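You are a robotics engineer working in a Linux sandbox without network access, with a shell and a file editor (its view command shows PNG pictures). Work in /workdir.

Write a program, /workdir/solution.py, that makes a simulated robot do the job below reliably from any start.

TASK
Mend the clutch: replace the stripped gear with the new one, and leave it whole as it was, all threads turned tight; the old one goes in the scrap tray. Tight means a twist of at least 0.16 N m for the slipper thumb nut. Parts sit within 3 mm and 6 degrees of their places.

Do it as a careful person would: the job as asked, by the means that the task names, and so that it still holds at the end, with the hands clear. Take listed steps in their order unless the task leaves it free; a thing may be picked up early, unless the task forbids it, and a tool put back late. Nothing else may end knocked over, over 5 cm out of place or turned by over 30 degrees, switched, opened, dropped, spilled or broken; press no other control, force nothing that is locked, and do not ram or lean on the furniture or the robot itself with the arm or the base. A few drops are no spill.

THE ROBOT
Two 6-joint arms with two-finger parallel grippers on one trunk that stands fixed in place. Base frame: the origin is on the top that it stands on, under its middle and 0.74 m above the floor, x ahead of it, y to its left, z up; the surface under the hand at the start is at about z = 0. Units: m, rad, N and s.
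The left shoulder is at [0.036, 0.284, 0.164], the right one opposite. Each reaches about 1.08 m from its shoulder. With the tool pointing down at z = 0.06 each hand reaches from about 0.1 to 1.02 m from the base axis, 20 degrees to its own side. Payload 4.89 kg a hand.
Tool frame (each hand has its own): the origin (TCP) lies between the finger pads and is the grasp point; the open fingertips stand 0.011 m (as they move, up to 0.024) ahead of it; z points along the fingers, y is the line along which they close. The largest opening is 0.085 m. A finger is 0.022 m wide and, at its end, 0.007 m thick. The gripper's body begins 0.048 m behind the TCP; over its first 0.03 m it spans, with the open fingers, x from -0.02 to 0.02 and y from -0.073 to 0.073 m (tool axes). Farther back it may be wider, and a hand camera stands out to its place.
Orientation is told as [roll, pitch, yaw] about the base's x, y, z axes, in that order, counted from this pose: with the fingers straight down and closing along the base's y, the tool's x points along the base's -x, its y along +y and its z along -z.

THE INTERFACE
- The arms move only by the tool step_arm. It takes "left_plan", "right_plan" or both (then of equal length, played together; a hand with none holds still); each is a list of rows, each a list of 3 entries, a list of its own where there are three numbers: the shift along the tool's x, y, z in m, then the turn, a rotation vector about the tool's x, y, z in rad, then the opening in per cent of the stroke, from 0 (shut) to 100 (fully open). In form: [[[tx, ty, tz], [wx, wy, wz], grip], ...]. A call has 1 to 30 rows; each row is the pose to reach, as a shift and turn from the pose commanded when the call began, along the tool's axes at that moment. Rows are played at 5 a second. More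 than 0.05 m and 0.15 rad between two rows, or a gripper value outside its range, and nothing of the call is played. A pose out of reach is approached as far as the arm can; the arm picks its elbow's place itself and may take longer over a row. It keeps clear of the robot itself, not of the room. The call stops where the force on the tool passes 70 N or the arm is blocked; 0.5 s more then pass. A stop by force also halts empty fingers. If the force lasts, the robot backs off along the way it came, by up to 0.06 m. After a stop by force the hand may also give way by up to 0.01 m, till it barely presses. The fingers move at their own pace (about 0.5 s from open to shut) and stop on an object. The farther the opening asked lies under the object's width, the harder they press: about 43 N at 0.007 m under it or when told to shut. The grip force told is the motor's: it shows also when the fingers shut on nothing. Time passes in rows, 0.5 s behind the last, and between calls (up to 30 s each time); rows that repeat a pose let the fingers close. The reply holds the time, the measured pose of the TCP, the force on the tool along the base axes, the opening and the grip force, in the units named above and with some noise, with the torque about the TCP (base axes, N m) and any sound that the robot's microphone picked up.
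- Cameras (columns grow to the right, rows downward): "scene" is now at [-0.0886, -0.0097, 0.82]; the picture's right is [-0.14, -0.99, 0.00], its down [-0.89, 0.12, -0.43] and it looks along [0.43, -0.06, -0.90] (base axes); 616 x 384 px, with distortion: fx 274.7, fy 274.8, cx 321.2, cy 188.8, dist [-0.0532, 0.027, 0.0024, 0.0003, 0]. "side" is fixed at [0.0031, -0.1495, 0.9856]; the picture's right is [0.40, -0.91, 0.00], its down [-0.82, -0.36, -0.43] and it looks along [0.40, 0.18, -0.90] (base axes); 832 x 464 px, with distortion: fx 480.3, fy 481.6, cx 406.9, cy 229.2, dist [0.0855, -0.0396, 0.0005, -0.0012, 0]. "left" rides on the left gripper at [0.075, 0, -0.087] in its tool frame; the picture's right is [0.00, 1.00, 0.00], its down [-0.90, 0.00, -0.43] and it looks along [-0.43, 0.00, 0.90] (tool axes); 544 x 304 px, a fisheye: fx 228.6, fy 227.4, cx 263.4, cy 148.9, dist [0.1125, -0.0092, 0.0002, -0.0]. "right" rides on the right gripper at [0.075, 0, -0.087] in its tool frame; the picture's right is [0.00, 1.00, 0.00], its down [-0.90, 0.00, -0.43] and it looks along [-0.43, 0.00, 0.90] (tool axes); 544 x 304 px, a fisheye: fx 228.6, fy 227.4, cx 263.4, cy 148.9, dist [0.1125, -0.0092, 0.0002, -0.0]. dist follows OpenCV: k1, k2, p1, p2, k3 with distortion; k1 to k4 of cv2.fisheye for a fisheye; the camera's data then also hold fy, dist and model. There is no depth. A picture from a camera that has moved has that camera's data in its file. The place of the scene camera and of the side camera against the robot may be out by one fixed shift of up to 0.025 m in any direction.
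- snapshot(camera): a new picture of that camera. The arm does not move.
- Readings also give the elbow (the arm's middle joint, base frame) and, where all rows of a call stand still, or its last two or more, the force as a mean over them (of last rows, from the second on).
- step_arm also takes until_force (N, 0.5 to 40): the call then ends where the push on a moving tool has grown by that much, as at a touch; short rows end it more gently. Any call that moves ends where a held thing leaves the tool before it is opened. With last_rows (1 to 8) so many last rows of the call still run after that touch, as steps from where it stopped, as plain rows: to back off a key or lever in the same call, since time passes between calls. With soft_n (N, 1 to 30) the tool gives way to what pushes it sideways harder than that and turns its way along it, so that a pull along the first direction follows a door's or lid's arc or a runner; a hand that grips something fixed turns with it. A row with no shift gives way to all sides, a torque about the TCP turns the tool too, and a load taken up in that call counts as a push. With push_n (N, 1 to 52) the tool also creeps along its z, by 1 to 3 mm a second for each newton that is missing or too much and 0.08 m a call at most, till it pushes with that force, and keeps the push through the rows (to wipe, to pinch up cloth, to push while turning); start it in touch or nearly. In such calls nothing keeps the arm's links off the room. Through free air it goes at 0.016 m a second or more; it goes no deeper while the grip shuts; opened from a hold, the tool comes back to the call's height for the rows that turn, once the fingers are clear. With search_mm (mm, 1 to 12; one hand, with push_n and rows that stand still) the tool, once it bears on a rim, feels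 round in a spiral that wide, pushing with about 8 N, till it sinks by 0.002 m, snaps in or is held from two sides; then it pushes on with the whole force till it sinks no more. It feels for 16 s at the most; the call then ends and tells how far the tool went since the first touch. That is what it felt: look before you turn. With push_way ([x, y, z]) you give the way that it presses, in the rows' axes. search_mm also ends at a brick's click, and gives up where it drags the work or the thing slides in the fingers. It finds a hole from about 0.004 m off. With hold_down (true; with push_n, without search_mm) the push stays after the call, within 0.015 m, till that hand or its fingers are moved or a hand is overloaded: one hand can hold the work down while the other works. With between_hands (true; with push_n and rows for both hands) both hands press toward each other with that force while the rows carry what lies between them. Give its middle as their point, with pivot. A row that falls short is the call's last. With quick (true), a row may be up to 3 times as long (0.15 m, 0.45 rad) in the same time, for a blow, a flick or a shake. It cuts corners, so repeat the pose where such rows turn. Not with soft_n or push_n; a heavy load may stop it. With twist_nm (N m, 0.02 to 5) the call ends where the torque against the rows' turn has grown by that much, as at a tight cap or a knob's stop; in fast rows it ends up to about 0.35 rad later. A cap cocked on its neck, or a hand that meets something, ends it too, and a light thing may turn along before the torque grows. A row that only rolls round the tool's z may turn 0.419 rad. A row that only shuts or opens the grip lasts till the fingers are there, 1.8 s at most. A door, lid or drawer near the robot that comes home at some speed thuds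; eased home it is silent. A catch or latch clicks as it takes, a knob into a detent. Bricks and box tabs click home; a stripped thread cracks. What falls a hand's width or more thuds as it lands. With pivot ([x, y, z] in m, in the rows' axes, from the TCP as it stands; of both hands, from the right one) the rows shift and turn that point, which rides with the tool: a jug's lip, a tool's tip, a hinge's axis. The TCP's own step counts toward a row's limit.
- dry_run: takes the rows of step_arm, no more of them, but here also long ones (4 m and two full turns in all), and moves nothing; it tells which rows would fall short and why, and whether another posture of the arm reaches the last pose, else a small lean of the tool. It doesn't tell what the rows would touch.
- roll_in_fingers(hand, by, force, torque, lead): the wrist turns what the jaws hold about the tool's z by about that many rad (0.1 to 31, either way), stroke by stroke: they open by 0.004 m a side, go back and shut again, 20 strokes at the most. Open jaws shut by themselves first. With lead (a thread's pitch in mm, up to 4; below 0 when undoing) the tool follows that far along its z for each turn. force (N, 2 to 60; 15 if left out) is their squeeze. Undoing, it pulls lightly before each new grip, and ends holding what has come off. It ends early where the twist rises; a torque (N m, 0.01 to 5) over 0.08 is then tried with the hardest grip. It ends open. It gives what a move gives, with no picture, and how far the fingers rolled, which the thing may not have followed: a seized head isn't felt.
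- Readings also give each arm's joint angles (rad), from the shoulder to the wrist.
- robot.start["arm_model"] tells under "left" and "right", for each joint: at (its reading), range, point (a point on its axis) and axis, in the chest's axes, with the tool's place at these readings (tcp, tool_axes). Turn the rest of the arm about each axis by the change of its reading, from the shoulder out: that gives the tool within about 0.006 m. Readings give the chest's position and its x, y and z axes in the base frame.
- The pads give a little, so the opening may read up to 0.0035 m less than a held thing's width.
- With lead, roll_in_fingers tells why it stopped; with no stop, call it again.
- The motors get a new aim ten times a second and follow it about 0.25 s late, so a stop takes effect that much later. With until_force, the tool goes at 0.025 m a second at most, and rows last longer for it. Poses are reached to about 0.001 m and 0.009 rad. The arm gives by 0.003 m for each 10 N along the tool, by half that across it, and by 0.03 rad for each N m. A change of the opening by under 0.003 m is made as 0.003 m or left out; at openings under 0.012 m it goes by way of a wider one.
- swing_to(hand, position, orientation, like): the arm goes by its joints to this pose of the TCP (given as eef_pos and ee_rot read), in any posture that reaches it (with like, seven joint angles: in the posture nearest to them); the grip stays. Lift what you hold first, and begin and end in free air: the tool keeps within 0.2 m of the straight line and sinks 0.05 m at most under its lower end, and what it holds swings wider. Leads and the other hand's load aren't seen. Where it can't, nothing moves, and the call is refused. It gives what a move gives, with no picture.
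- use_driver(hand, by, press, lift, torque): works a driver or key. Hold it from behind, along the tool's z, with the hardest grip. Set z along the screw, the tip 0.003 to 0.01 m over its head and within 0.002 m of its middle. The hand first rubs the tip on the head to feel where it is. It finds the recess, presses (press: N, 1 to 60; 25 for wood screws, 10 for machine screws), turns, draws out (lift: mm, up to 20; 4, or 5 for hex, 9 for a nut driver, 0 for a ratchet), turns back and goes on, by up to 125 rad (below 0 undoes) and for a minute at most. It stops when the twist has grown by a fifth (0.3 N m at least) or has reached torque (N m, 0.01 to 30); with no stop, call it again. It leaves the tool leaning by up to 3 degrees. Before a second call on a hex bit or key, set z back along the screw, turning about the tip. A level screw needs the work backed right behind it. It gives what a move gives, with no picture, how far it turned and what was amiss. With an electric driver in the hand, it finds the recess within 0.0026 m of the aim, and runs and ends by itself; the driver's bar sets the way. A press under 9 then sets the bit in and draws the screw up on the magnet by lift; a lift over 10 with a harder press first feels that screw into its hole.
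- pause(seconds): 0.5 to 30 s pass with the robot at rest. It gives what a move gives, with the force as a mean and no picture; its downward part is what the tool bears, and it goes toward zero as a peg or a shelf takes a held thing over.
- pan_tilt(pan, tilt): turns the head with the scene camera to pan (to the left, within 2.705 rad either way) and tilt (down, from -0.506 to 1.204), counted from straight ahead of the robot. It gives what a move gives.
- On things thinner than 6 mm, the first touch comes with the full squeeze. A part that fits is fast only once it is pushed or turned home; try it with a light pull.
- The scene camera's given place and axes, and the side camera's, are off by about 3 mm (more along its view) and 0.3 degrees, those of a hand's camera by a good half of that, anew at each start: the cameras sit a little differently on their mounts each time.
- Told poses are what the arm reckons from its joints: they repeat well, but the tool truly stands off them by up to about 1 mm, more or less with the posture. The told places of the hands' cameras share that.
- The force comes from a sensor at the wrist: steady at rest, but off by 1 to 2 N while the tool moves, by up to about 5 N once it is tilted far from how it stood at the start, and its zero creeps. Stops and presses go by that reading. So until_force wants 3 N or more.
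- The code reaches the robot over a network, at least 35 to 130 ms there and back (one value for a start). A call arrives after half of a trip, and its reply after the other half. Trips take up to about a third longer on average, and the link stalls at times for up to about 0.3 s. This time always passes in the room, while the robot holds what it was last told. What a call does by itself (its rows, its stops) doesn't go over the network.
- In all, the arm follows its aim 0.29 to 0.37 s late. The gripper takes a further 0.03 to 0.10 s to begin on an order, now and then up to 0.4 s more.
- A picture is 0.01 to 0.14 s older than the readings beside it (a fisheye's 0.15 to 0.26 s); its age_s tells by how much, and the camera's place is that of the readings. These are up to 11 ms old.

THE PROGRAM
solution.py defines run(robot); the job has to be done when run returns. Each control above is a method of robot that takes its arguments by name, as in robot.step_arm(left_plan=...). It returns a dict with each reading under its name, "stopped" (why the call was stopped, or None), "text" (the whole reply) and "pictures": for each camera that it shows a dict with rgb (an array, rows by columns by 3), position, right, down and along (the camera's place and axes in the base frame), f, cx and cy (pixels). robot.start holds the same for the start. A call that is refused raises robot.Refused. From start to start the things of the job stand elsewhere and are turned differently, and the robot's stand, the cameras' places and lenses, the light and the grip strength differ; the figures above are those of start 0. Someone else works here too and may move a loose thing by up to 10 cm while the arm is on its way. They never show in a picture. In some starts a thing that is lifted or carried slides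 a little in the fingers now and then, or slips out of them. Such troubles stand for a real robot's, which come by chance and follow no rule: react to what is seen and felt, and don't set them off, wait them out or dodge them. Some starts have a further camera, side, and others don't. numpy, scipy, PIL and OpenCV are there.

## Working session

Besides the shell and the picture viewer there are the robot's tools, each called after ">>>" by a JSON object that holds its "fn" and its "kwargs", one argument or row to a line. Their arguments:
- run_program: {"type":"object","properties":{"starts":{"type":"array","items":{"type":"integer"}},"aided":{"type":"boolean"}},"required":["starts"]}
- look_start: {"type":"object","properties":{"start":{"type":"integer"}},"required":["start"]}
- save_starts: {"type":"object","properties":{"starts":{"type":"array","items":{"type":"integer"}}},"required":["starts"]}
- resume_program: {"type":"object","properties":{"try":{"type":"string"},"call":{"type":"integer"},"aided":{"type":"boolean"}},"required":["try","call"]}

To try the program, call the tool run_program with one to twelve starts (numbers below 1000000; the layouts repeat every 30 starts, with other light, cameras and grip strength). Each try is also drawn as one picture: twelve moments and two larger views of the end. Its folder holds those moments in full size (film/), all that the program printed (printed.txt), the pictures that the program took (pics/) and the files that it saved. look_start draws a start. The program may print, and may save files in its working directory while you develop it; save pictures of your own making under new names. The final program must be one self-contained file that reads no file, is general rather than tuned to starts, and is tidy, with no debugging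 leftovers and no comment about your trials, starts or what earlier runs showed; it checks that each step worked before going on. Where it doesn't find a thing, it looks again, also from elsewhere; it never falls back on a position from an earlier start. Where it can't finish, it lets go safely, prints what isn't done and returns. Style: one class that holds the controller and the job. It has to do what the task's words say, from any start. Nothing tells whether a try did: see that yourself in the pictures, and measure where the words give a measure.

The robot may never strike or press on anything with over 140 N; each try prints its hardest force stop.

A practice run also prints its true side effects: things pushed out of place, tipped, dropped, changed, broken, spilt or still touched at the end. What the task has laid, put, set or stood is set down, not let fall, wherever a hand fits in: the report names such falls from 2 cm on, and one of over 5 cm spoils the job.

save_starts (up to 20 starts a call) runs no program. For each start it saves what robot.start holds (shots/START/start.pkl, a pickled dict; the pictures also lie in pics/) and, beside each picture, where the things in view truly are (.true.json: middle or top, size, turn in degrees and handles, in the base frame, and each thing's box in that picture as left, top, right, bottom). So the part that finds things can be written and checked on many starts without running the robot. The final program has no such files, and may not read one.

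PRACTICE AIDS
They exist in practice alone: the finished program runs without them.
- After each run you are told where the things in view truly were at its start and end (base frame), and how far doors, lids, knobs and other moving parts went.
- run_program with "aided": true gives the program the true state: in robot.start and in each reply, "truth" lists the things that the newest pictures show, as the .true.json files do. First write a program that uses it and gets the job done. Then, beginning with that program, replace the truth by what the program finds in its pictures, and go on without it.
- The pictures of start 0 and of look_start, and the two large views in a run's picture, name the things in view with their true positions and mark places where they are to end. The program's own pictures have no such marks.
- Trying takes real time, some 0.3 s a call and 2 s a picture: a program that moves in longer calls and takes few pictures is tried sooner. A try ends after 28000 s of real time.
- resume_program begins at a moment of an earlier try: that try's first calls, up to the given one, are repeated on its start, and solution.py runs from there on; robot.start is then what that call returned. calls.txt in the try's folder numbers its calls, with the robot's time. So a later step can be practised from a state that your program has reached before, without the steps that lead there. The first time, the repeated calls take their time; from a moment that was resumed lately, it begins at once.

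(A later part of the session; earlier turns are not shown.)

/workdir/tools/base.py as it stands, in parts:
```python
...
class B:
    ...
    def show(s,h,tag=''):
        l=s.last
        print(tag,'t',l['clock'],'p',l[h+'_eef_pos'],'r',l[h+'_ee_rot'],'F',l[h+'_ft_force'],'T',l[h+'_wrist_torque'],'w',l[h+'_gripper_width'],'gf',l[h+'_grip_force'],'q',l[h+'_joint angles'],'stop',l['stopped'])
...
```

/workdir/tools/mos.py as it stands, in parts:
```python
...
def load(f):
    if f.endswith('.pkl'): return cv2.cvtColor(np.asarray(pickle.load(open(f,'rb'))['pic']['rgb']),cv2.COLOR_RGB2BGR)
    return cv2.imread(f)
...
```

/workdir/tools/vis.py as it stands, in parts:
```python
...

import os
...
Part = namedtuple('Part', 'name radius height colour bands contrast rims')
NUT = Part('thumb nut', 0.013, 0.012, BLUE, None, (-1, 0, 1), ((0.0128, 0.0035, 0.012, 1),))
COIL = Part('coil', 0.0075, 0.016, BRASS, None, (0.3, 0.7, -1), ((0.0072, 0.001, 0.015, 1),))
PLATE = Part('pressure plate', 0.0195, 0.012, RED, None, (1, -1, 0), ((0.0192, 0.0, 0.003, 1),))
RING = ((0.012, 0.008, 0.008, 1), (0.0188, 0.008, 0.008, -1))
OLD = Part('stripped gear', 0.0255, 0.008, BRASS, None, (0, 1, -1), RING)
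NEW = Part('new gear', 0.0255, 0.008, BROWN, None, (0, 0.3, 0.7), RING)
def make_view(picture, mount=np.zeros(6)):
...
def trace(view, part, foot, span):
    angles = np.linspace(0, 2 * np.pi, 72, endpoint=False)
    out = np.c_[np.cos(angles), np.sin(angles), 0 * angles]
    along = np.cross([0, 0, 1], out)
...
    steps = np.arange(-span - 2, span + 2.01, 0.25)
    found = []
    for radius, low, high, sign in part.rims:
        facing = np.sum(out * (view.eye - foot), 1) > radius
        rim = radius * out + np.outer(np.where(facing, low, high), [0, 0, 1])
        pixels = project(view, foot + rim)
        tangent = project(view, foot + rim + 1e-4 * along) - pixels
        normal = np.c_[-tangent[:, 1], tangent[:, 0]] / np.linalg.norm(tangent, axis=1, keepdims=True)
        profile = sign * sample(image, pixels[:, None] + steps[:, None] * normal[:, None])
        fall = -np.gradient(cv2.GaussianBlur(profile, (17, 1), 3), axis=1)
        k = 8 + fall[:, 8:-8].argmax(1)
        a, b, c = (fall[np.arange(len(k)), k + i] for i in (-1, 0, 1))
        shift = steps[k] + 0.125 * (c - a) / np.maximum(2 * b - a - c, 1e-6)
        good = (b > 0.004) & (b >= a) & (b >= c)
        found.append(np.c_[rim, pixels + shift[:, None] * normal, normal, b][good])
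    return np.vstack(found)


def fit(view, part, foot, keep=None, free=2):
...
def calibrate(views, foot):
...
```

```bash
cd /workdir && python3 - <<'E'
import re
s=open('tools/vis.py').read()
s=s.replace("image = view.rgb @ np.float32(part.contrast)","image = view.rgb @ np.float32(part.contrast) / (view.rgb.max(2) + 0.05) ** GAM\n    if part is COIL and CLOSE: image = cv2.morphologyEx(image, cv2.MORPH_CLOSE, cv2.getStructuringElement(cv2.MORPH_ELLIPSE, (5, 5)))")
s=s.replace("Part = namedtuple","import os\nGAM=float(os.environ.get('GAM',1)); CLOSE=int(os.environ.get('CLOSE',0))\nPart = namedtuple")
s=s.replace("(0.0117, 0.008","(0.012, 0.008").replace("(0.0185, 0.008","(0.0188, 0.008").replace("((0.0195, 0.0,","((0.0192, 0.0,").replace("((0.013, 0.0035","((0.0128, 0.0035").replace("((0.0075, 0.001","((0.0072, 0.001")
open('tools/vis.py','w').write(s)
E
(GAM=0.6 python3 tools/t1.py | tail -24 > view/o1.txt & GAM=1 CLOSE=1 python3 tools/t1.py | tail -24 > view/o2.txt; wait); cat view/o1.txt view/o2.txt
```

```text
coil     hi   0 19 [-0.81 -0.46 -0.34  0.1   0.43] [-1.48 -0.87 -0.37  0.18  0.5 ] [0.24 0.3  0.5  0.73 0.85] 0.97
coil     hi   1 17 [-1.1  -0.86 -0.56 -0.35  0.37] [-0.88 -0.46 -0.26 -0.04  0.04] [0.38 0.55 0.6  0.66 0.71] 0.12
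coil     left 0 17 [-0.27  0.12  0.39  0.64  1.61] [-0.76 -0.57 -0.11  0.22  0.53] [0.1  0.25 0.53 0.74 0.88] 0.59
coil     left 1 17 [-0.73 -0.61 -0.39 -0.11  0.18] [-1.23 -0.41 -0.15  0.25  0.44] [0.62 0.66 0.71 0.77 0.82] -0.08
coil     lo   0 19 [-1.89 -0.21  0.21  0.82  3.14] [-0.71 -0.57 -0.2   0.28  0.63] [0.   0.16 0.4  0.74 0.78] 0.59
coil     lo   1 17 [-0.9  -0.79 -0.57 -0.34  0.03] [-0.83 -0.46 -0.24 -0.11  0.2 ] [0.4  0.49 0.54 0.57 0.61] 0.09
new      hi   0 17 [-0.49 -0.3   0.14  0.31  0.94] [-1.07 -0.75 -0.22 -0.06  0.06] [1. 1. 1. 1. 1.] -0.04
new      left 1 17 [-0.23 -0.02  0.25  0.5   0.6 ] [-0.63 -0.5  -0.25  0.24  0.41] [0.93 0.94 0.94 0.95 0.96] -0.06
new      lo   0 17 [-0.38 -0.16  0.25  0.42  0.6 ] [-0.78 -0.47  0.03  0.25  0.48] [1. 1. 1. 1. 1.] -0.08
nut      hi   0 16 [-1.46 -0.38 -0.06  0.43  0.83] [-0.85 -0.62 -0.16  0.35  0.81] [0.96 0.98 1.   1.   1.  ] -0.19
nut      hi   1 18 [-0.    0.12  0.28  0.48  0.63] [-0.53 -0.34 -0.08  0.08  0.18] [0.85 0.89 0.92 0.99 1.  ] -0.22
nut      left 0 17 [-0.59 -0.41 -0.03  0.18  0.3 ] [-0.53 -0.4   0.12  0.4   0.72] [0.79 0.85 0.89 0.94 0.99] -0.02
nut      lo   0 16 [-0.59 -0.28 -0.02  0.26  0.47] [-0.66 -0.37  0.18  0.4   0.65] [0.85 0.88 0.9  0.94 0.96] -0.02
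nut      lo   1 18 [0.01 0.11 0.26 0.53 0.66] [-0.58 -0.28 -0.03  0.03  0.17] [0.88 0.89 0.92 0.99 1.  ] -0.21
plate    hi   0 18 [-0.89 -0.69 -0.28  0.2   0.53] [-1.16 -0.51  0.    0.41  0.66] [1. 1. 1. 1. 1.] -0.27
plate    hi   1 17 [-0.32 -0.16  0.18  0.33  1.03] [-0.52 -0.33  0.01  0.49  0.84] [0.92 0.93 0.94 0.94 0.96] -0.04
plate    left 0 17 [-0.49 -0.32  0.05  0.38  0.61] [-0.31 -0.23 -0.11  0.41  0.59] [1. 1. 1. 1. 1.] 0.04
plate    left 1 17 [-0.68 -0.34  0.26  0.47  0.83] [-0.65 -0.33 -0.15  0.13  0.43] [0.56 0.93 0.96 0.97 0.99] 0.23
plate    lo   0 18 [-3.08 -0.35  0.11  0.52  2.46] [-0.75 -0.31  0.18  0.75  4.15] [0.17 1.   1.   1.   1.  ] 0.05
plate    lo   1 17 [-0.03  0.03  0.14  0.31  0.64] [-0.42 -0.29 -0.02  0.13  0.62] [0.83 0.92 0.94 0.94 0.96] 0.02
stripped hi   1 17 [-0.24 -0.07  0.01  0.23  0.31] [-0.56 -0.38 -0.06  0.13  0.4 ] [0.73 0.8  0.9  0.91 0.92] -0.0
stripped left 0 17 [-0.41 -0.24  0.06  0.52  0.62] [-0.56 -0.24  0.02  0.32  0.5 ] [0.81 0.86 0.97 1.   1.  ] -0.05
stripped lo   1 17 [-0.16 -0.    0.2   0.42  0.57] [-0.41 -0.34 -0.11  0.1   0.27] [0.68 0.82 0.92 0.95 0.96] -0.01
0.033766984939575195
coil     hi   0 19 [-2.34 -1.67 -0.87 -0.39 -0.19] [-1.83 -0.99 -0.47 -0.01  0.5 ] [0.01 0.17 0.38 0.49 0.57] 1.08
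coil     hi   1 17 [-1.45 -0.94 -0.78  0.15  1.47] [-2.11 -1.06 -0.4   0.68  1.3 ] [0.24 0.34 0.46 0.52 0.57] 0.06
coil     left 0 17 [-0.31  0.05  0.33  0.53  1.67] [-0.8  -0.67 -0.26  0.16  0.44] [0.08 0.25 0.51 0.67 0.86] 0.58
coil     left 1 17 [-1.31 -1.   -0.77 -0.44  0.32] [-1.46 -0.51 -0.24  0.41  0.81] [0.44 0.52 0.6  0.68 0.72] -0.05
coil     lo   0 19 [-1.91 -0.24 -0.01  0.87  3.24] [-0.91 -0.76 -0.08  0.22  0.59] [0.   0.14 0.43 0.72 0.85] 0.63
coil     lo   1 17 [-1.34 -0.96 -0.82 -0.46  1.72] [-1.89 -0.84 -0.51 -0.25 -0.09] [0.36 0.39 0.46 0.51 0.54] 0.03
new      hi   0 17 [-0.55 -0.34  0.11  0.27  0.88] [-1.12 -0.73 -0.19 -0.04  0.09] [0.78 0.96 1.   1.   1.  ] -0.04
new      left 1 17 [-0.31 -0.08  0.22  0.46  0.61] [-0.66 -0.51 -0.26  0.25  0.44] [0.63 0.92 0.93 0.94 0.95] -0.02
new      lo   0 17 [-0.43 -0.2   0.25  0.4   0.54] [-0.84 -0.46  0.04  0.22  0.46] [0.72 0.97 1.   1.   1.  ] -0.06
nut      hi   0 16 [-1.65 -0.54 -0.26  0.28  0.71] [-0.87 -0.63 -0.15  0.37  0.83] [0.82 0.84 0.92 0.94 0.97] -0.49
nut      hi   1 18 [0.07 0.26 0.46 0.65 0.83] [-0.55 -0.37 -0.12  0.03  0.16] [0.71 0.74 0.79 0.9  0.97] -0.33
nut      left 0 17 [-0.65 -0.51 -0.13  0.1   0.22] [-0.53 -0.47  0.1   0.34  0.7 ] [0.88 0.91 0.94 0.99 1.  ] -0.09
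nut      lo   0 16 [-0.66 -0.38 -0.1   0.16  0.41] [-0.67 -0.38  0.14  0.33  0.58] [0.9  0.92 0.96 0.97 0.99] -0.1
nut      lo   1 18 [0.08 0.23 0.44 0.69 0.85] [-0.59 -0.31 -0.07  0.01  0.15] [0.67 0.73 0.77 0.9  0.96] -0.34
plate    hi   0 18 [-1.1  -0.79 -0.37 -0.01  0.36] [-1.08 -0.49  0.06  0.42  0.75] [0.99 1.   1.   1.   1.  ] -0.47
plate    hi   1 17 [-0.4  -0.27  0.    0.13  0.89] [-0.53 -0.33  0.06  0.45  0.85] [0.89 0.93 0.94 0.94 0.94] -0.11
plate    left 0 17 [-0.58 -0.48 -0.1   0.21  0.45] [-0.27 -0.21 -0.05  0.43  0.61] [0.99 1.   1.   1.   1.  ] -0.03
plate    left 1 17 [-0.72 -0.42  0.18  0.4   0.88] [-0.7  -0.36 -0.2   0.11  0.41] [0.57 0.86 0.94 0.97 0.99] 0.24
plate    lo   0 18 [-1.77 -0.49 -0.04  0.36  2.42] [-0.68 -0.28  0.22  0.64  4.27] [0.21 1.   1.   1.   1.  ] -0.02
plate    lo   1 17 [-0.15 -0.09  0.04  0.26  0.51] [-0.47 -0.29 -0.11  0.11  0.57] [0.86 0.9  0.93 0.94 0.94] 0.01
stripped hi   1 17 [-0.53 -0.13  0.02  0.27  0.38] [-0.67 -0.39 -0.05  0.19  0.57] [0.45 0.5  0.61 0.68 0.78] 0.15
stripped left 0 17 [-0.6  -0.25  0.17  0.52  0.66] [-0.66 -0.35  0.07  0.3   0.41] [0.46 0.56 0.64 0.77 0.87] -0.07
stripped lo   1 17 [-0.24 -0.05  0.16  0.42  0.55] [-0.45 -0.38 -0.03  0.17  0.35] [0.45 0.58 0.68 0.73 0.88] 0.08
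0.04522299766540527
```

```bash
cd /workdir && sed -i "s/os.environ.get('GAM',1)/os.environ.get('GAM',0.6)/; s/((0.0072, 0.001/((0.0067, 0.001/" tools/vis.py && cat > tools/t2.py <<'E'
import sys,glob,pickle,time; sys.path.insert(0,'tools')
from vis import *
from collections import defaultdict
np.set_printoptions(precision=2,suppress=True,linewidth=200)
N={'nut':('slipper thumb nut',NUT,.025),'coil':('slipper coil',COIL,.027),'plate':('pressure plate',PLATE,.029),'stripped':('stripped gear',OLD,.022),'new':('new gear',NEW,.022)}
ld=lambda f: pickle.load(open(f,'rb'))
St=defaultdict(list)
for d in sorted(glob.glob('runs/01[45]*')):
    if d.endswith('19'): continue
    D=[ld(f) for f in sorted(glob.glob(d+'/*cal.pkl'))+glob.glob(d+'/*overview.pkl')]
    S=np.array(D[0]['truth']['stripped gear']['centre'][:2])
    s,m,res=calibrate([make_view(x['pic']) for x in D],np.r_[S,.115])
    for f in sorted(glob.glob(d+'/*.pkl')):
        tag=f.split('/')[-1][4:-4].split('_')
        if tag[-1] not in('grip','held','over','tip'): continue
        x=ld(f); n,P,dz=N[tag[0]]; t=x['truth'][n]; tcp=np.array(x['last']['right_eef_pos']); y=x['last']['right_ee_rot'][2]
        Rz=Rotation.from_euler('xyz',x['last']['right_ee_rot']).as_matrix(); w=x['last']['right_gripper_width']
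        C=np.array(t['centre'])-[0,0,P.height/2]; v=make_view(x['pic'],m)
        if tag[1]=='grip': src=int(C[2]>.05); dz0=tcp[2]-C[2]
        keep=lambda q: (np.abs((q-tcp)@Rz[:,1])<w/2-0.002)
        p,q,b=fit(v,P,tcp-[0,0,dz0],keep); e=Rz.T@(p-tcp)*1e3
        p3=fit(v,P,tcp-[0,0,dz0],keep,3)[0]; e3=Rz.T@(p3-tcp)*1e3
        tr=Rz.T@(C+np.r_[s-S,0]-tcp)*1e3
        if tag[1]=='grip': e0=e
        St[(tag[0],src,tag[1])].append([e[0]-tr[0],e[1],e[0]-e0[0],q,e3[2]-tr[2]])
for k,v in sorted(St.items()):
    v=np.array(v); print(f'{k[0]:8s} {k[1]} {k[2]:4s}',len(v),*[np.percentile(v[:,i],[0,50,100]) for i in range(5)])
E
python3 tools/t2.py
```

```text
coil     0 grip 16 [-0.32  0.42  1.17] [-0.77 -0.41  0.72] [0. 0. 0.] [0.44 0.56 0.61] [-1.    1.65  3.  ]
coil     0 held 16 [-0.    0.39  1.86] [-1.26 -0.88  1.2 ] [-0.34  0.18  1.24] [0.49 0.57 0.62] [-4.12 -2.43 -0.86]
coil     0 over 16 [-0.38  0.29  0.91] [-1.1  -0.4   0.62] [-0.82  0.06  0.81] [0.49 0.58 0.67] [-3.65 -0.74  1.55]
coil     0 tip  16 [-0.24  0.49  1.09] [-1.38 -0.18  1.04] [-0.67  0.18  0.84] [0.32 0.5  0.64] [-7.39 -3.86 -1.89]
coil     1 grip 16 [-1.08 -0.56 -0.25] [-0.45 -0.03  0.46] [0. 0. 0.] [0.21 0.31 0.38] [4.25 5.51 7.6 ]
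coil     1 held 16 [-0.77  0.18  0.82] [-1.05 -0.49  0.78] [0.02 0.68 1.68] [0.39 0.55 0.62] [-4.92 -0.97  2.91]
coil     1 over 16 [-0.19  0.33  1.15] [-1.38 -0.82  1.53] [0.55 0.93 1.43] [0.44 0.54 0.64] [-6.07 -2.83 -0.88]
new      0 grip 16 [-0.37  0.29  1.04] [-0.54  0.01  0.64] [0. 0. 0.] [0.94 1.   1.  ] [-1.44  0.47  2.13]
new      0 held 16 [-0.89  0.25  0.84] [-0.7  -0.08  0.68] [-0.43 -0.03  0.63] [0.9 1.  1. ] [-2.17  0.34  2.13]
new      0 over 16 [-0.2   0.39  0.89] [-0.66 -0.15  0.53] [-0.43  0.16  0.81] [0.92 1.   1.  ] [-2.05  0.33  1.96]
new      0 tip  16 [-0.1   0.26  0.74] [-0.68  0.1   0.46] [-0.24  0.11  0.57] [0.94 1.   1.  ] [-1.76  0.24  1.96]
nut      0 grip 16 [-0.73 -0.38  0.12] [-0.69 -0.03  0.61] [0. 0. 0.] [0.49 0.54 0.6 ] [-1.2   1.18  2.46]
nut      0 held 16 [-0.32  0.28  0.94] [-0.51  0.2   0.92] [-0.11  0.7   1.45] [0.14 0.58 0.62] [-5.75 -1.74 -0.59]
nut      0 over 16 [-0.83 -0.1   0.55] [-0.79 -0.11  0.78] [-0.39  0.12  0.76] [0.32 0.59 0.61] [-4.15 -0.63  1.77]
nut      0 tip  16 [-0.71 -0.29  1.72] [-0.82  0.23  1.27] [-0.27  0.1   2.01] [0.33 0.51 0.6 ] [-5.53 -1.62 -0.52]
nut      1 grip 17 [-0.56 -0.25  0.17] [-0.95 -0.2   0.8 ] [0. 0. 0.] [0.35 0.58 0.61] [-3.95 -1.45  0.13]
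nut      1 held 16 [-1.01  0.48  1.83] [-1.06 -0.09  1.12] [-2.01  0.48  2.36] [0.43 0.58 0.61] [-4.53 -0.87  0.01]
nut      1 over 16 [-0.88  0.5   1.79] [-0.48  0.01  1.28] [-1.21  0.63  1.97] [0.35 0.56 0.61] [-5.03 -1.76  0.06]
plate    0 grip 16 [-0.3   0.28  0.99] [-2.03 -0.28  0.87] [0. 0. 0.] [0.14 0.24 0.25] [-4.04 -1.06  0.49]
plate    0 held 16 [-0.44  0.51  1.13] [-2.27 -0.87  1.06] [-0.35  0.13  0.69] [0.11 0.22 0.25] [-5.14 -2.28 -0.22]
plate    0 over 16 [-0.54  0.16  0.62] [-2.91 -0.37  0.8 ] [-0.68  0.    0.73] [0.12 0.23 0.25] [-5.3  -1.84 -0.29]
plate    0 tip  16 [-0.5   0.25  1.17] [-2.03 -0.23  1.09] [-0.55 -0.07  0.69] [0.11 0.22 0.25] [-5.19 -2.09 -0.01]
plate    1 grip 16 [0.17 0.37 1.36] [-0.8  -0.16  0.84] [0. 0. 0.] [0.11 0.18 0.21] [-3.97 -1.44  0.84]
plate    1 held 16 [-0.34  0.04  0.97] [-1.21 -0.17  1.09] [-0.82 -0.22  0.14] [0.12 0.22 0.25] [-4.84 -2.17 -0.34]
plate    1 over 16 [-0.29  0.43  1.53] [-1.87 -0.64  1.41] [-0.33 -0.03  0.47] [0.11 0.21 0.25] [-5.51 -2.42 -0.04]
stripped 1 grip 16 [-0.15  0.43  0.7 ] [-0.82  0.1   0.85] [0. 0. 0.] [0.62 0.82 0.9 ] [-1.7   0.16  1.77]
stripped 1 held 16 [-0.23  0.08  0.79] [-0.8  -0.13  0.99] [-0.26 -0.02  0.61] [0.74 0.9  0.99] [-1.7   0.34  1.39]
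stripped 1 over 16 [-0.2   0.5   0.92] [-0.58 -0.03  0.69] [-0.13  0.06  0.54] [0.68 0.91 1.  ] [-2.03  0.63  1.46]
```

```bash
cd /workdir && grep "END slipper thumb" runs/01[45]*/log.txt; cat runs/015_start7/log.txt | cut -c1-260; cat runs/015_start2/log.txt | cut -c1-260; cat runs/015_start7/printed.txt | cut -c1-400; sed -n 30,42p runs/015_start7/calls.txt | cut -c1-200
```

```text
runs/014_start1/log.txt:END slipper thumb nut [0.24, 0.05, 0.121] -92.0 0
runs/014_start10/log.txt:END slipper thumb nut [0.19, 0.1, 0.121] -92.0 0
runs/014_start13/log.txt:END slipper thumb nut [0.19, 0.05, 0.121] -90.0 0
runs/014_start18/log.txt:END slipper thumb nut [0.24, 0.05, 0.121] -92.0 0
runs/014_start19/log.txt:END slipper thumb nut [0.251, -0.13, 0.012] -59.0 90
runs/014_start9/log.txt:END slipper thumb nut [0.19, 0.05, 0.121] -92.0 0
runs/015_start11/log.txt:END slipper thumb nut [0.24, -0.05, 0.121] -92.0 0
runs/015_start12/log.txt:END slipper thumb nut [0.24, 0.0, 0.121] -93.0 0
runs/015_start14/log.txt:END slipper thumb nut [0.24, 0.05, 0.121] -91.0 0
runs/015_start15/log.txt:END slipper thumb nut [0.19, 0.0, 0.121] -94.0 0
runs/015_start16/log.txt:END slipper thumb nut [0.19, 0.05, 0.121] -87.0 0
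runs/015_start2/log.txt:END slipper thumb nut [0.24, 0.0, 0.127] -159.0 0
runs/015_start3/log.txt:END slipper thumb nut [0.24, 0.0, 0.121] -89.0 0
runs/015_start4/log.txt:END slipper thumb nut [0.19, -0.05, 0.121] -93.0 0
runs/015_start5/log.txt:END slipper thumb nut [0.24, 0.05, 0.121] -93.0 0
runs/015_start6/log.txt:END slipper thumb nut [0.24, 0.0, 0.121] -90.0 0
runs/015_start7/log.txt:END slipper thumb nut [0.24, 0.0, 0.121] -149.0 0
runs/015_start8/log.txt:END slipper thumb nut [0.24, -0.05, 0.121] -94.0 0
    32 roll_in_fingers ['stopped: it has come off its thread and is still held']
    32 INHAND slipper thumb nut [ 0.2 -0.  19.3  2. ] t 228.8
39 put slipper thumb nut [ 0.3406 -0.0746  0.0255] [0.2, 0.4, 1.2] [ 0.341 -0.074  0.006]
59 put slipper coil [ 0.3456 -0.0296  0.0269] [0.0, 0.8, 1.6] [ 0.346 -0.03   0.008]
79 put pressure plate [0.3402 0.0154 0.029 ] [-0.8, 0.8, 1.2] [0.341 0.015 0.006]
102 put stripped gear [ 0.3319 -0.1699  0.0265] [0.0, 0.4, 0.3] [ 0.332 -0.17   0.008]
125 enter [0.24   0.001  0.1405] [0.2, 0.3, 0.5] [0.24  0.    0.123]
126 put new gear [0.2402 0.0011 0.1009] [-0.5, 1.3, 7.6] [0.24  0.    0.083]
148 enter [ 0.2406 -0.0013  0.1514] [-0.2, 1.0, -0.4] [0.241 0.    0.128]
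    149 INHAND pressure plate [-1.5 -0.7 21.5  0. ] t 370.3
149 put pressure plate [ 0.2403 -0.0015  0.1145] [0.2, 0.6, 0.9] [0.241 0.    0.093]
172 enter [ 0.2402 -0.001   0.1414] [-0.6, 0.5, 0.2] [0.24  0.    0.122]
173 put slipper coil [ 0.2404 -0.001   0.1261] [0.3, 0.1, 0.6] [0.24  0.    0.107]
196 enter [0.24   0.0003 0.1478] [0.1, 0.8, 1.0] [0.24  0.    0.129]
    197 step_arm ['the right tool went since the first touch: [0.0, -0.0007, 0.0001]', 'stopped in row 3 (right hand): it sank and bears again, or is held from two sides; the commanded pose is now the measured one']
197 search [ 2.402e-01 -1.000e-04  1.460e-01] [0.24  0.    0.127]
    200 roll_in_fingers ['stopped: the twist at the wrist rose to the torque asked for']
END new gear [0.24, 0.0, 0.083] -72.0 0
END stripped gear [0.332, -0.17, 0.008] -90.0 0
END pressure plate [0.241, 0.0, 0.093] -87.0 0
END slipper coil [0.24, 0.0, 0.107] -90.0 0
END slipper thumb nut [0.24, 0.0, 0.121] -149.0 0
LOST not off 0.038 [0.2399, -0.0002, 0.1459]
END new gear [0.261, 0.185, 0.02] -101.0 0
END stripped gear [0.24, 0.0, 0.083] -90.0 0
END pressure plate [0.24, 0.0, 0.093] -90.0 0
END slipper coil [0.24, 0.0, 0.107] -90.0 0
END slipper thumb nut [0.24, 0.0, 0.127] -159.0 0
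30 109.4 s roll_in_fingers
31 184.1 s roll_in_fingers
32 228.8 s roll_in_fingers
33 229.9 s step_arm
34 231.0 s step_arm
35 231.0 s snapshot
36 234.3 s step_arm
37 234.3 s snapshot
38 236.0 s step_arm
39 238.8 s step_arm
40 240.1 s step_arm
41 242.0 s step_arm
42 242.0 s snapshot
```

```bash
mkdir -p /workdir/src && cd /workdir && cat > src/vision.py <<'E'
"""Mend a slipper clutch: swap its stripped gear for the new one and build it up again.

The right hand does the work. Things are found roughly with the scene camera and closely with
the hand camera. A part's position is always that of its foot, the middle of its underside.
Units are m, rad, N and s.
"""
from collections import namedtuple
from types import SimpleNamespace

import cv2
import numpy as np
from scipy import ndimage
from scipy.optimize import least_squares
from scipy.spatial.transform import Rotation

# Colours as (hue, hue tolerance, least saturation), once the picture is balanced on the bench.
BLUE, RED, BRASS, BROWN = (217, 22, 0.4), (2, 15, 0.4), (40, 14, 0.42), (31, 14, 0.27)
ANY_COLOUR = (0, 181, 0.3)

# seat: height of the foot on the shaft. width: what the fingers close on. hold: TCP over the foot.
# zones: rings (from, to, weight) round the axis where the colour is wanted, or is not.
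# rims: visible edges (radius, bottom, top, sign), over which the contrast of red, green and blue
# falls outward.
Part = namedtuple('Part', 'name radius height seat width hold colour zones contrast rims')
LINING = ((0.012, 0.008, 0.008, 1), (0.0188, 0.008, 0.008, -1))
NUT = Part('thumb nut', 0.013, 0.012, 0.115, 0.025, 0.025, BLUE,
           ((0.004, 0.012, 1), (0.019, 0.023, -1)), (-1, 0, 1), ((0.0129, 0.0035, 0.012, 1),))
COIL = Part('coil', 0.0075, 0.016, 0.099, 0.015, 0.027, BRASS,
            ((0.002, 0.0065, 1), (0.014, 0.017, -1)), (0.3, 0.7, -1), ((0.0068, 0.001, 0.015, 1),))
PLATE = Part('pressure plate', 0.0195, 0.012, 0.087, 0.018, 0.029, RED,
             ((0.005, 0.018, 1), (0.023, 0.027, -1)), (1, -1, 0), ((0.0192, 0, 0.003, 1),))
OLD_GEAR = Part('stripped gear', 0.0255, 0.008, 0.079, 0.051, 0.022, BRASS,
                ((0.004, 0.023, 1), (0.03, 0.034, -1)), (0, 1, -1), LINING)
NEW_GEAR = Part('new gear', 0.0255, 0.008, 0.079, 0.051, 0.022, BROWN,
                ((0.013, 0.018, 1), (0.004, 0.0105, -0.5), (0.02, 0.0225, -0.5)), (0, 0.3, 0.7), LINING)
UP = np.array([0.0, 0.0, 1.0])


def make_view(picture):
    """A picture, balanced so that the grey bench is neutral, with its camera's geometry."""
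    rgb = np.asarray(picture['rgb'], np.float32)
    some = rgb[::3, ::3].reshape(-1, 3)
    grey = some[(some.max(1) > 50) & (some.max(1) < 250) & (some.min(1) > 0.6 * some.max(1))]
    rgb = rgb / (np.median(grey) * np.median(grey / grey.mean(1, keepdims=True), axis=0))
    return SimpleNamespace(
        rgb=rgb, hsv=cv2.cvtColor(cv2.GaussianBlur(rgb, (3, 3), 0.6), cv2.COLOR_RGB2HSV),
        eye=np.array(picture['position'], float),
        axes=Rotation.from_matrix([picture['right'], picture['down'], picture['along']]).as_matrix(),
        focal=np.array([picture['f'], picture.get('fy', picture['f'])]),
        middle=np.array([picture['cx'], picture['cy']]),
        dist=list(picture.get('dist', [0] * 5)), fisheye=picture.get('model') == 'fisheye')


def remount(view, mount):
    """The view with its camera shifted and turned a little, in the camera's own axes."""
    return SimpleNamespace(**{**vars(view), 'eye': view.eye + mount[:3] @ view.axes,
                              'axes': Rotation.from_rotvec(mount[3:]).as_matrix() @ view.axes})


def project(view, points):
    """The pixels at which points of the base frame show."""
    x, y, z = np.moveaxis((points - view.eye) @ view.axes.T, -1, 0)
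    if view.fisheye:
        r = np.hypot(x, y) + 1e-12
        angle = np.arctan2(r, z)
        scale = angle * np.polyval([*view.dist[3::-1], 1], angle ** 2) / r
        flat = x * scale, y * scale
    else:
        k1, k2, p1, p2, k3 = view.dist
        x, y = x / z, y / z
        rr = x * x + y * y
        scale = np.polyval([k3, k2, k1, 1], rr)
        flat = (x * scale + 2 * p1 * x * y + p2 * (rr + 2 * x * x),
                y * scale + 2 * p2 * x * y + p1 * (rr + 2 * y * y))
    return np.stack(flat, -1) * view.focal + view.middle


def sample(image, pixels):
    return cv2.remap(image, pixels.astype(np.float32), None, cv2.INTER_CUBIC)


def grid(centre, z, reach, step):
    """A level square of points round a centre."""
    ticks = step * np.arange(-round(reach / step), round(reach / step) + 1)
    return np.concatenate(np.meshgrid(centre[0] + ticks, centre[1] + ticks, [z], indexing='ij'), -1)


def tint(view, colour, points):
    """How clearly a grid of points shows in a colour, from 0 to 1."""
    hue, saturation, value = np.moveaxis(view.hsv, -1, 0)
    right_hue = (np.abs((hue - colour[0] + 180) % 360 - 180) < colour[1]) & (value > 0.15)
    return sample(right_hue * np.clip(0.5 + 4 * (saturation - colour[2]), 0, 1), project(view, points))


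def likeness(view, colour, zones, points):
    """For each point of a grid, how well the colour round it matches the zones."""
    step = points[1, 0, 0] - points[0, 0, 0]
    r = np.linalg.norm(grid((0, 0), 0, max(zone[1] for zone in zones), step), axis=-1)
    rings = [((r >= inner) & (r <= outer), weight) for inner, outer, weight in zones]
    kernel = sum(weight * ring / ring.sum() for ring, weight in rings)
    return cv2.filter2D(tint(view, colour, points), -1, kernel)


def peaks(score, points, least):
    """The points where a score peaks, the best first."""
    top = (score == ndimage.maximum_filter(score, 15)) & (score > least)
    return points[top][np.argsort(-score[top])]


def match(view, part, foot, reach):
    """Feet within reach of the given one, and how much each looks like the part's."""
    feet = grid(foot, foot[2], reach + 0.035, 0.001)
    score = likeness(view, part.colour, part.zones, feet + np.mean(part.rims[0][1:3]) * UP)
    return score[35:-35, 35:-35], feet[35:-35, 35:-35]


def trace(view, part, foot, span):
    """Edges within span pixels of the part's rims: rows of rim point, pixel and outward normal."""
    angles = np.linspace(0, 2 * np.pi, 72, endpoint=False)
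    outward = np.c_[np.cos(angles), np.sin(angles), 0 * angles]
    image = view.rgb @ np.float32(part.contrast) / (view.rgb.max(2) + 0.05) ** 0.6
    steps = np.arange(-span - 2, span + 2.01, 0.25)
    edges = []
    for radius, bottom, top, sign in part.rims:
        wall_shows = outward @ (view.eye - foot) > radius
        rim = radius * outward + np.outer(np.where(wall_shows, bottom, top), UP)
        pixels = project(view, foot + rim)
        tangent = project(view, foot + rim + 1e-4 * np.cross(UP, outward)) - pixels
        normal = tangent[:, ::-1] * (1, -1) / np.linalg.norm(tangent, axis=1, keepdims=True)
        profile = sign * sample(image, pixels[:, None] + steps[:, None] * normal[:, None])
        fall = -np.gradient(cv2.GaussianBlur(profile, (17, 1), 3), axis=1)
        steepest = 8 + fall[:, 8:-8].argmax(1)
        before, at, after = (fall[np.arange(len(rim)), steepest + i] for i in (-1, 0, 1))
        shift = steps[steepest] + 0.125 * (after - before) / np.maximum(2 * at - before - after, 1e-6)
        clear = (at > 0.004) & (at >= before) & (at >= after)
        edges.append(np.c_[rim, pixels + shift[:, None] * normal, normal][clear])
    return np.vstack(edges)


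def fit(view, part, foot, ways=np.eye(3)[:2], shows=None):
    """Shift a foot along the given ways till the rims fit; also tell what share of them does."""
    def misses(shift):
        pixels = project(view, foot + shift @ ways + edges[:, :3])
        return np.sum((pixels - edges[:, 3:5]) * edges[:, 5:], axis=1)

    for span in (4, 2.5, 1.5):
        edges = trace(view, part, foot, span)
        if shows is not None:
            edges = edges[shows(edges[:, :3])]
        if len(edges) < 6:
            return foot, 0
        best = least_squares(misses, np.zeros(len(ways)), loss='soft_l1', f_scale=0.3, x_scale=1e-3)
        foot = foot + best.x @ ways
    return foot, np.sum(np.abs(best.fun) < 1) / (72 * len(part.rims))


def calibrate(views, feet):
    """The nut's foot, the hand camera's mount and the worst miss in pixels, from several views."""
    def misses(p):
        middle = np.r_[p[:2], NUT.seat] + lift
        off = [project(remount(view, p[2:]), middle) - project(view, foot + lift)
               for view, foot in zip(views, feet)]
        return np.r_[np.ravel(off), p[2:5] * 100, p[5:] * 70]

    lift = np.mean(NUT.rims[0][1:3]) * UP
    best = least_squares(misses, np.r_[feet[-1][:2], np.zeros(6)], x_scale=1e-3)
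    return best.x[:2], best.x[2:], np.abs(best.fun[:-6]).max()


def clutch_score(view, centre, reach):
    """Places where nut, plate and stripped gear show one over the other, the best first."""
    places = grid(centre, 0, reach, 0.002)
    layers = ((NUT, NUT.height, NUT.zones), (PLATE, 0.004, ((0.012, 0.019, 1), (0.026, 0.032, -1))),
              (OLD_GEAR, 0.006, ((0.02, 0.025, 1), (0.032, 0.038, -1))))
    scores = [likeness(view, part.colour, zones, places + (part.seat + z) * UP) for part, z, zones in layers]
    return np.cbrt(np.prod(np.maximum(scores, 0), axis=0)), places


def find_tray(view, centre, reach):
    """The middle of the scrap tray, or None."""
    points = grid(centre, 0.02, reach, 0.002)
    red = np.uint8(tint(view, RED, points) > 0.5)
    for outline in cv2.findContours(red, cv2.RETR_EXTERNAL, cv2.CHAIN_APPROX_SIMPLE)[0]:
        depth = 0.002 * ndimage.distance_transform_edt(cv2.fillPoly(0 * red, [outline], 1))
        if 0.045 < depth.max() < 0.07:
            return points[depth > depth.max() - 0.004].mean(0)[:2]
    return None


def map_heights(view, points):
    """Rough heights of the colourless things on the bench, which are taken to stay where they are."""
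    step = points[1, 0, 0] - points[0, 0, 0]
    light = sample(view.hsv[..., 2], project(view, points))
    steep = ndimage.gaussian_gradient_magnitude(np.log(np.maximum(light, 0.05)), 0.003 / step) / step > 8
    coloured = tint(view, ANY_COLOUR, points) > 0.5
    patches, _ = ndimage.label(ndimage.binary_opening(~steep & ~coloured, iterations=3))
    quarter = len(points) // 4
    near = patches[quarter:-quarter, quarter:-quarter]
    bench = ndimage.binary_dilation(patches == np.bincount(near[near > 0]).argmax(), iterations=2)
    depth = step * ndimage.distance_transform_edt(~bench & ~ndimage.binary_dilation(coloured, iterations=3))
    return np.where(depth > 0, np.clip(2 * depth, 0.02, 0.3), 0), bench
E
cat > tools/t3.py <<'E'
import sys,glob,pickle,time; sys.path.insert(0,'src'); sys.path.insert(0,'tools')
from vision import *
import cam
np.set_printoptions(precision=2,suppress=True,linewidth=200)
ld=lambda f: pickle.load(open(f,'rb'))
def two(score,pts,T):
    d=np.linalg.norm(pts[...,:2]-T[:2],axis=-1); k=np.unravel_index(np.where(d<.03,score,-9).argmax(),d.shape)
    return f'{score[k]:.2f}/{score[d>.03].max():.2f} e{d[k]*1e3:4.1f}'
ims=[]
for d in sorted(glob.glob('runs/01[45]*')):
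    x=ld(glob.glob(d+'/*scene.pkl')[0]); T=ld(sorted(glob.glob(d+'/*cal.pkl'))[-1])['truth']; v=make_view(x['pic'])
    S=np.array(T['stripped gear']['centre']); G=np.array(T['new gear']['centre']); tr=np.array(T['scrap tray']['centre'])
    o=make_view(ld(glob.glob(d+'/*overview.pkl')[0])['pic'])
    t0=time.time()
    t=find_tray(v,(.3,0),.5)
    p=grid(S,.075,.06,.002); off=(p-S)[...,:2]; w=tint(o,BLUE,p)*(np.linalg.norm(off,axis=-1)>.028); m=(off*w[...,None]).sum((0,1))/w.sum()
    print(d[5:].ljust(12),'clutch',two(*clutch_score(v,(.3,0),.5),S),'ov',two(*clutch_score(o,S,.1),S),'gear',two(*match(v,NEW_GEAR,np.r_[S[:2],.016],.4),G),'tray',(t-tr[:2])*1e3,'motor',m*1e3,round(time.time()-t0,1))
    P=grid(S,0,.4,.002); h,b=map_heights(v,P); im=np.clip(sample(v.rgb,project(v,P))*150,0,255); im[b]=im[b]*[.6,1,.6]; im[h>0]=im[h>0]*.4+np.c_[h[h>0]*500,0*h[h>0],150+0*h[h>0]]
    ims.append(np.uint8(np.clip(im,0,255))[::-1,::-1,::-1])
cam.grid(ims[:16],4,'view/a.png')
E
python3 tools/t3.py
```

```text
014_start1   clutch 0.67/0.08 e18.0 ov 0.48/0.10 e 0.0 gear 0.63/0.31 e17.0 tray [18.32 -0.05] motor [ -0.76 -36.63] 0.4
014_start10  clutch 0.65/0.04 e12.6 ov 0.59/0.10 e 2.0 gear 0.71/0.29 e11.0 tray [  5.3  -14.09] motor [ -1.95 -36.46] 0.3
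014_start13  clutch 0.56/0.01 e12.6 ov 0.42/0.09 e 2.8 gear 0.22/0.27 e13.0 tray [-12.32   4.05] motor [ -3.47 -37.9 ] 0.3
014_start18  clutch 0.65/0.13 e14.1 ov 0.57/0.10 e 2.0 gear 0.54/0.29 e16.3 tray [-14.26   0.94] motor [ -3.36 -37.34] 0.3
014_start19  clutch 0.55/0.12 e18.4 ov 0.53/0.11 e 2.0 gear 0.35/0.30 e21.4 tray [ 3.65 17.95] motor [ -1.48 -37.84] 0.2
014_start9   clutch 0.58/0.16 e20.1 ov 0.52/0.10 e 2.0 gear 0.37/0.28 e22.2 tray [ 2.83 18.92] motor [ -0.46 -37.68] 0.2
015_start11  clutch 0.68/0.08 e20.0 ov 0.59/0.10 e 2.0 gear 0.63/0.29 e20.6 tray [16. 13.] motor [ -1.42 -37.44] 0.3
015_start12  clutch 0.70/0.10 e16.5 ov 0.56/0.10 e 2.0 gear 0.82/0.31 e18.4 tray [ 4.82 14.85] motor [ -1.98 -39.  ] 0.3
015_start14  clutch 0.67/0.07 e10.0 ov 0.61/0.10 e 2.0 gear 0.64/0.28 e 8.1 tray [  1.65 -10.05] motor [ -3.45 -36.72] 0.3
015_start15  clutch 0.60/0.14 e18.9 ov 0.57/0.11 e 0.0 gear 0.48/0.31 e20.2 tray [-11.  15.] motor [ -1.02 -36.47] 0.2
015_start16  clutch 0.63/0.13 e14.6 ov 0.52/0.10 e 0.0 gear 0.56/0.29 e13.3 tray [-13.  -4.] motor [ -1.51 -36.94] 0.2
015_start2   clutch 0.62/0.12 e14.4 ov 0.58/0.11 e 2.0 gear 0.30/0.29 e16.6 tray [-8.59 12.87] motor [  1.32 -36.67] 0.2
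015_start3   clutch 0.58/0.01 e10.2 ov 0.56/0.10 e 2.0 gear 0.24/0.28 e10.2 tray [-9.35 -2.05] motor [ -2.38 -37.31] 0.2
015_start4   clutch 0.67/0.06 e14.1 ov 0.56/0.09 e 4.0 gear 0.57/0.30 e12.2 tray [ 11.35 -10.44] motor [  3.9  -37.08] 0.3
015_start5   clutch 0.66/0.11 e12.6 ov 0.58/0.11 e 0.0 gear 0.73/0.28 e13.4 tray [ -3.55 -14.18] motor [ -1.74 -36.96] 0.3
015_start6   clutch 0.61/0.00 e 7.2 ov 0.55/0.10 e 2.0 gear 0.17/0.44 e 6.4 tray [-5. -6.] motor [ -0.32 -38.17] 0.2
015_start7   clutch 0.64/0.00 e18.4 ov 0.57/0.10 e 2.0 gear 0.28/0.31 e18.1 tray [18. -4.] motor [ -1.29 -38.14] 0.3
015_start8   clutch 0.68/0.07 e 8.9 ov 0.63/0.11 e 0.0 gear 0.57/0.30 e 8.5 tray [10.1  -2.95] motor [ -0.46 -36.67] 0.4
```

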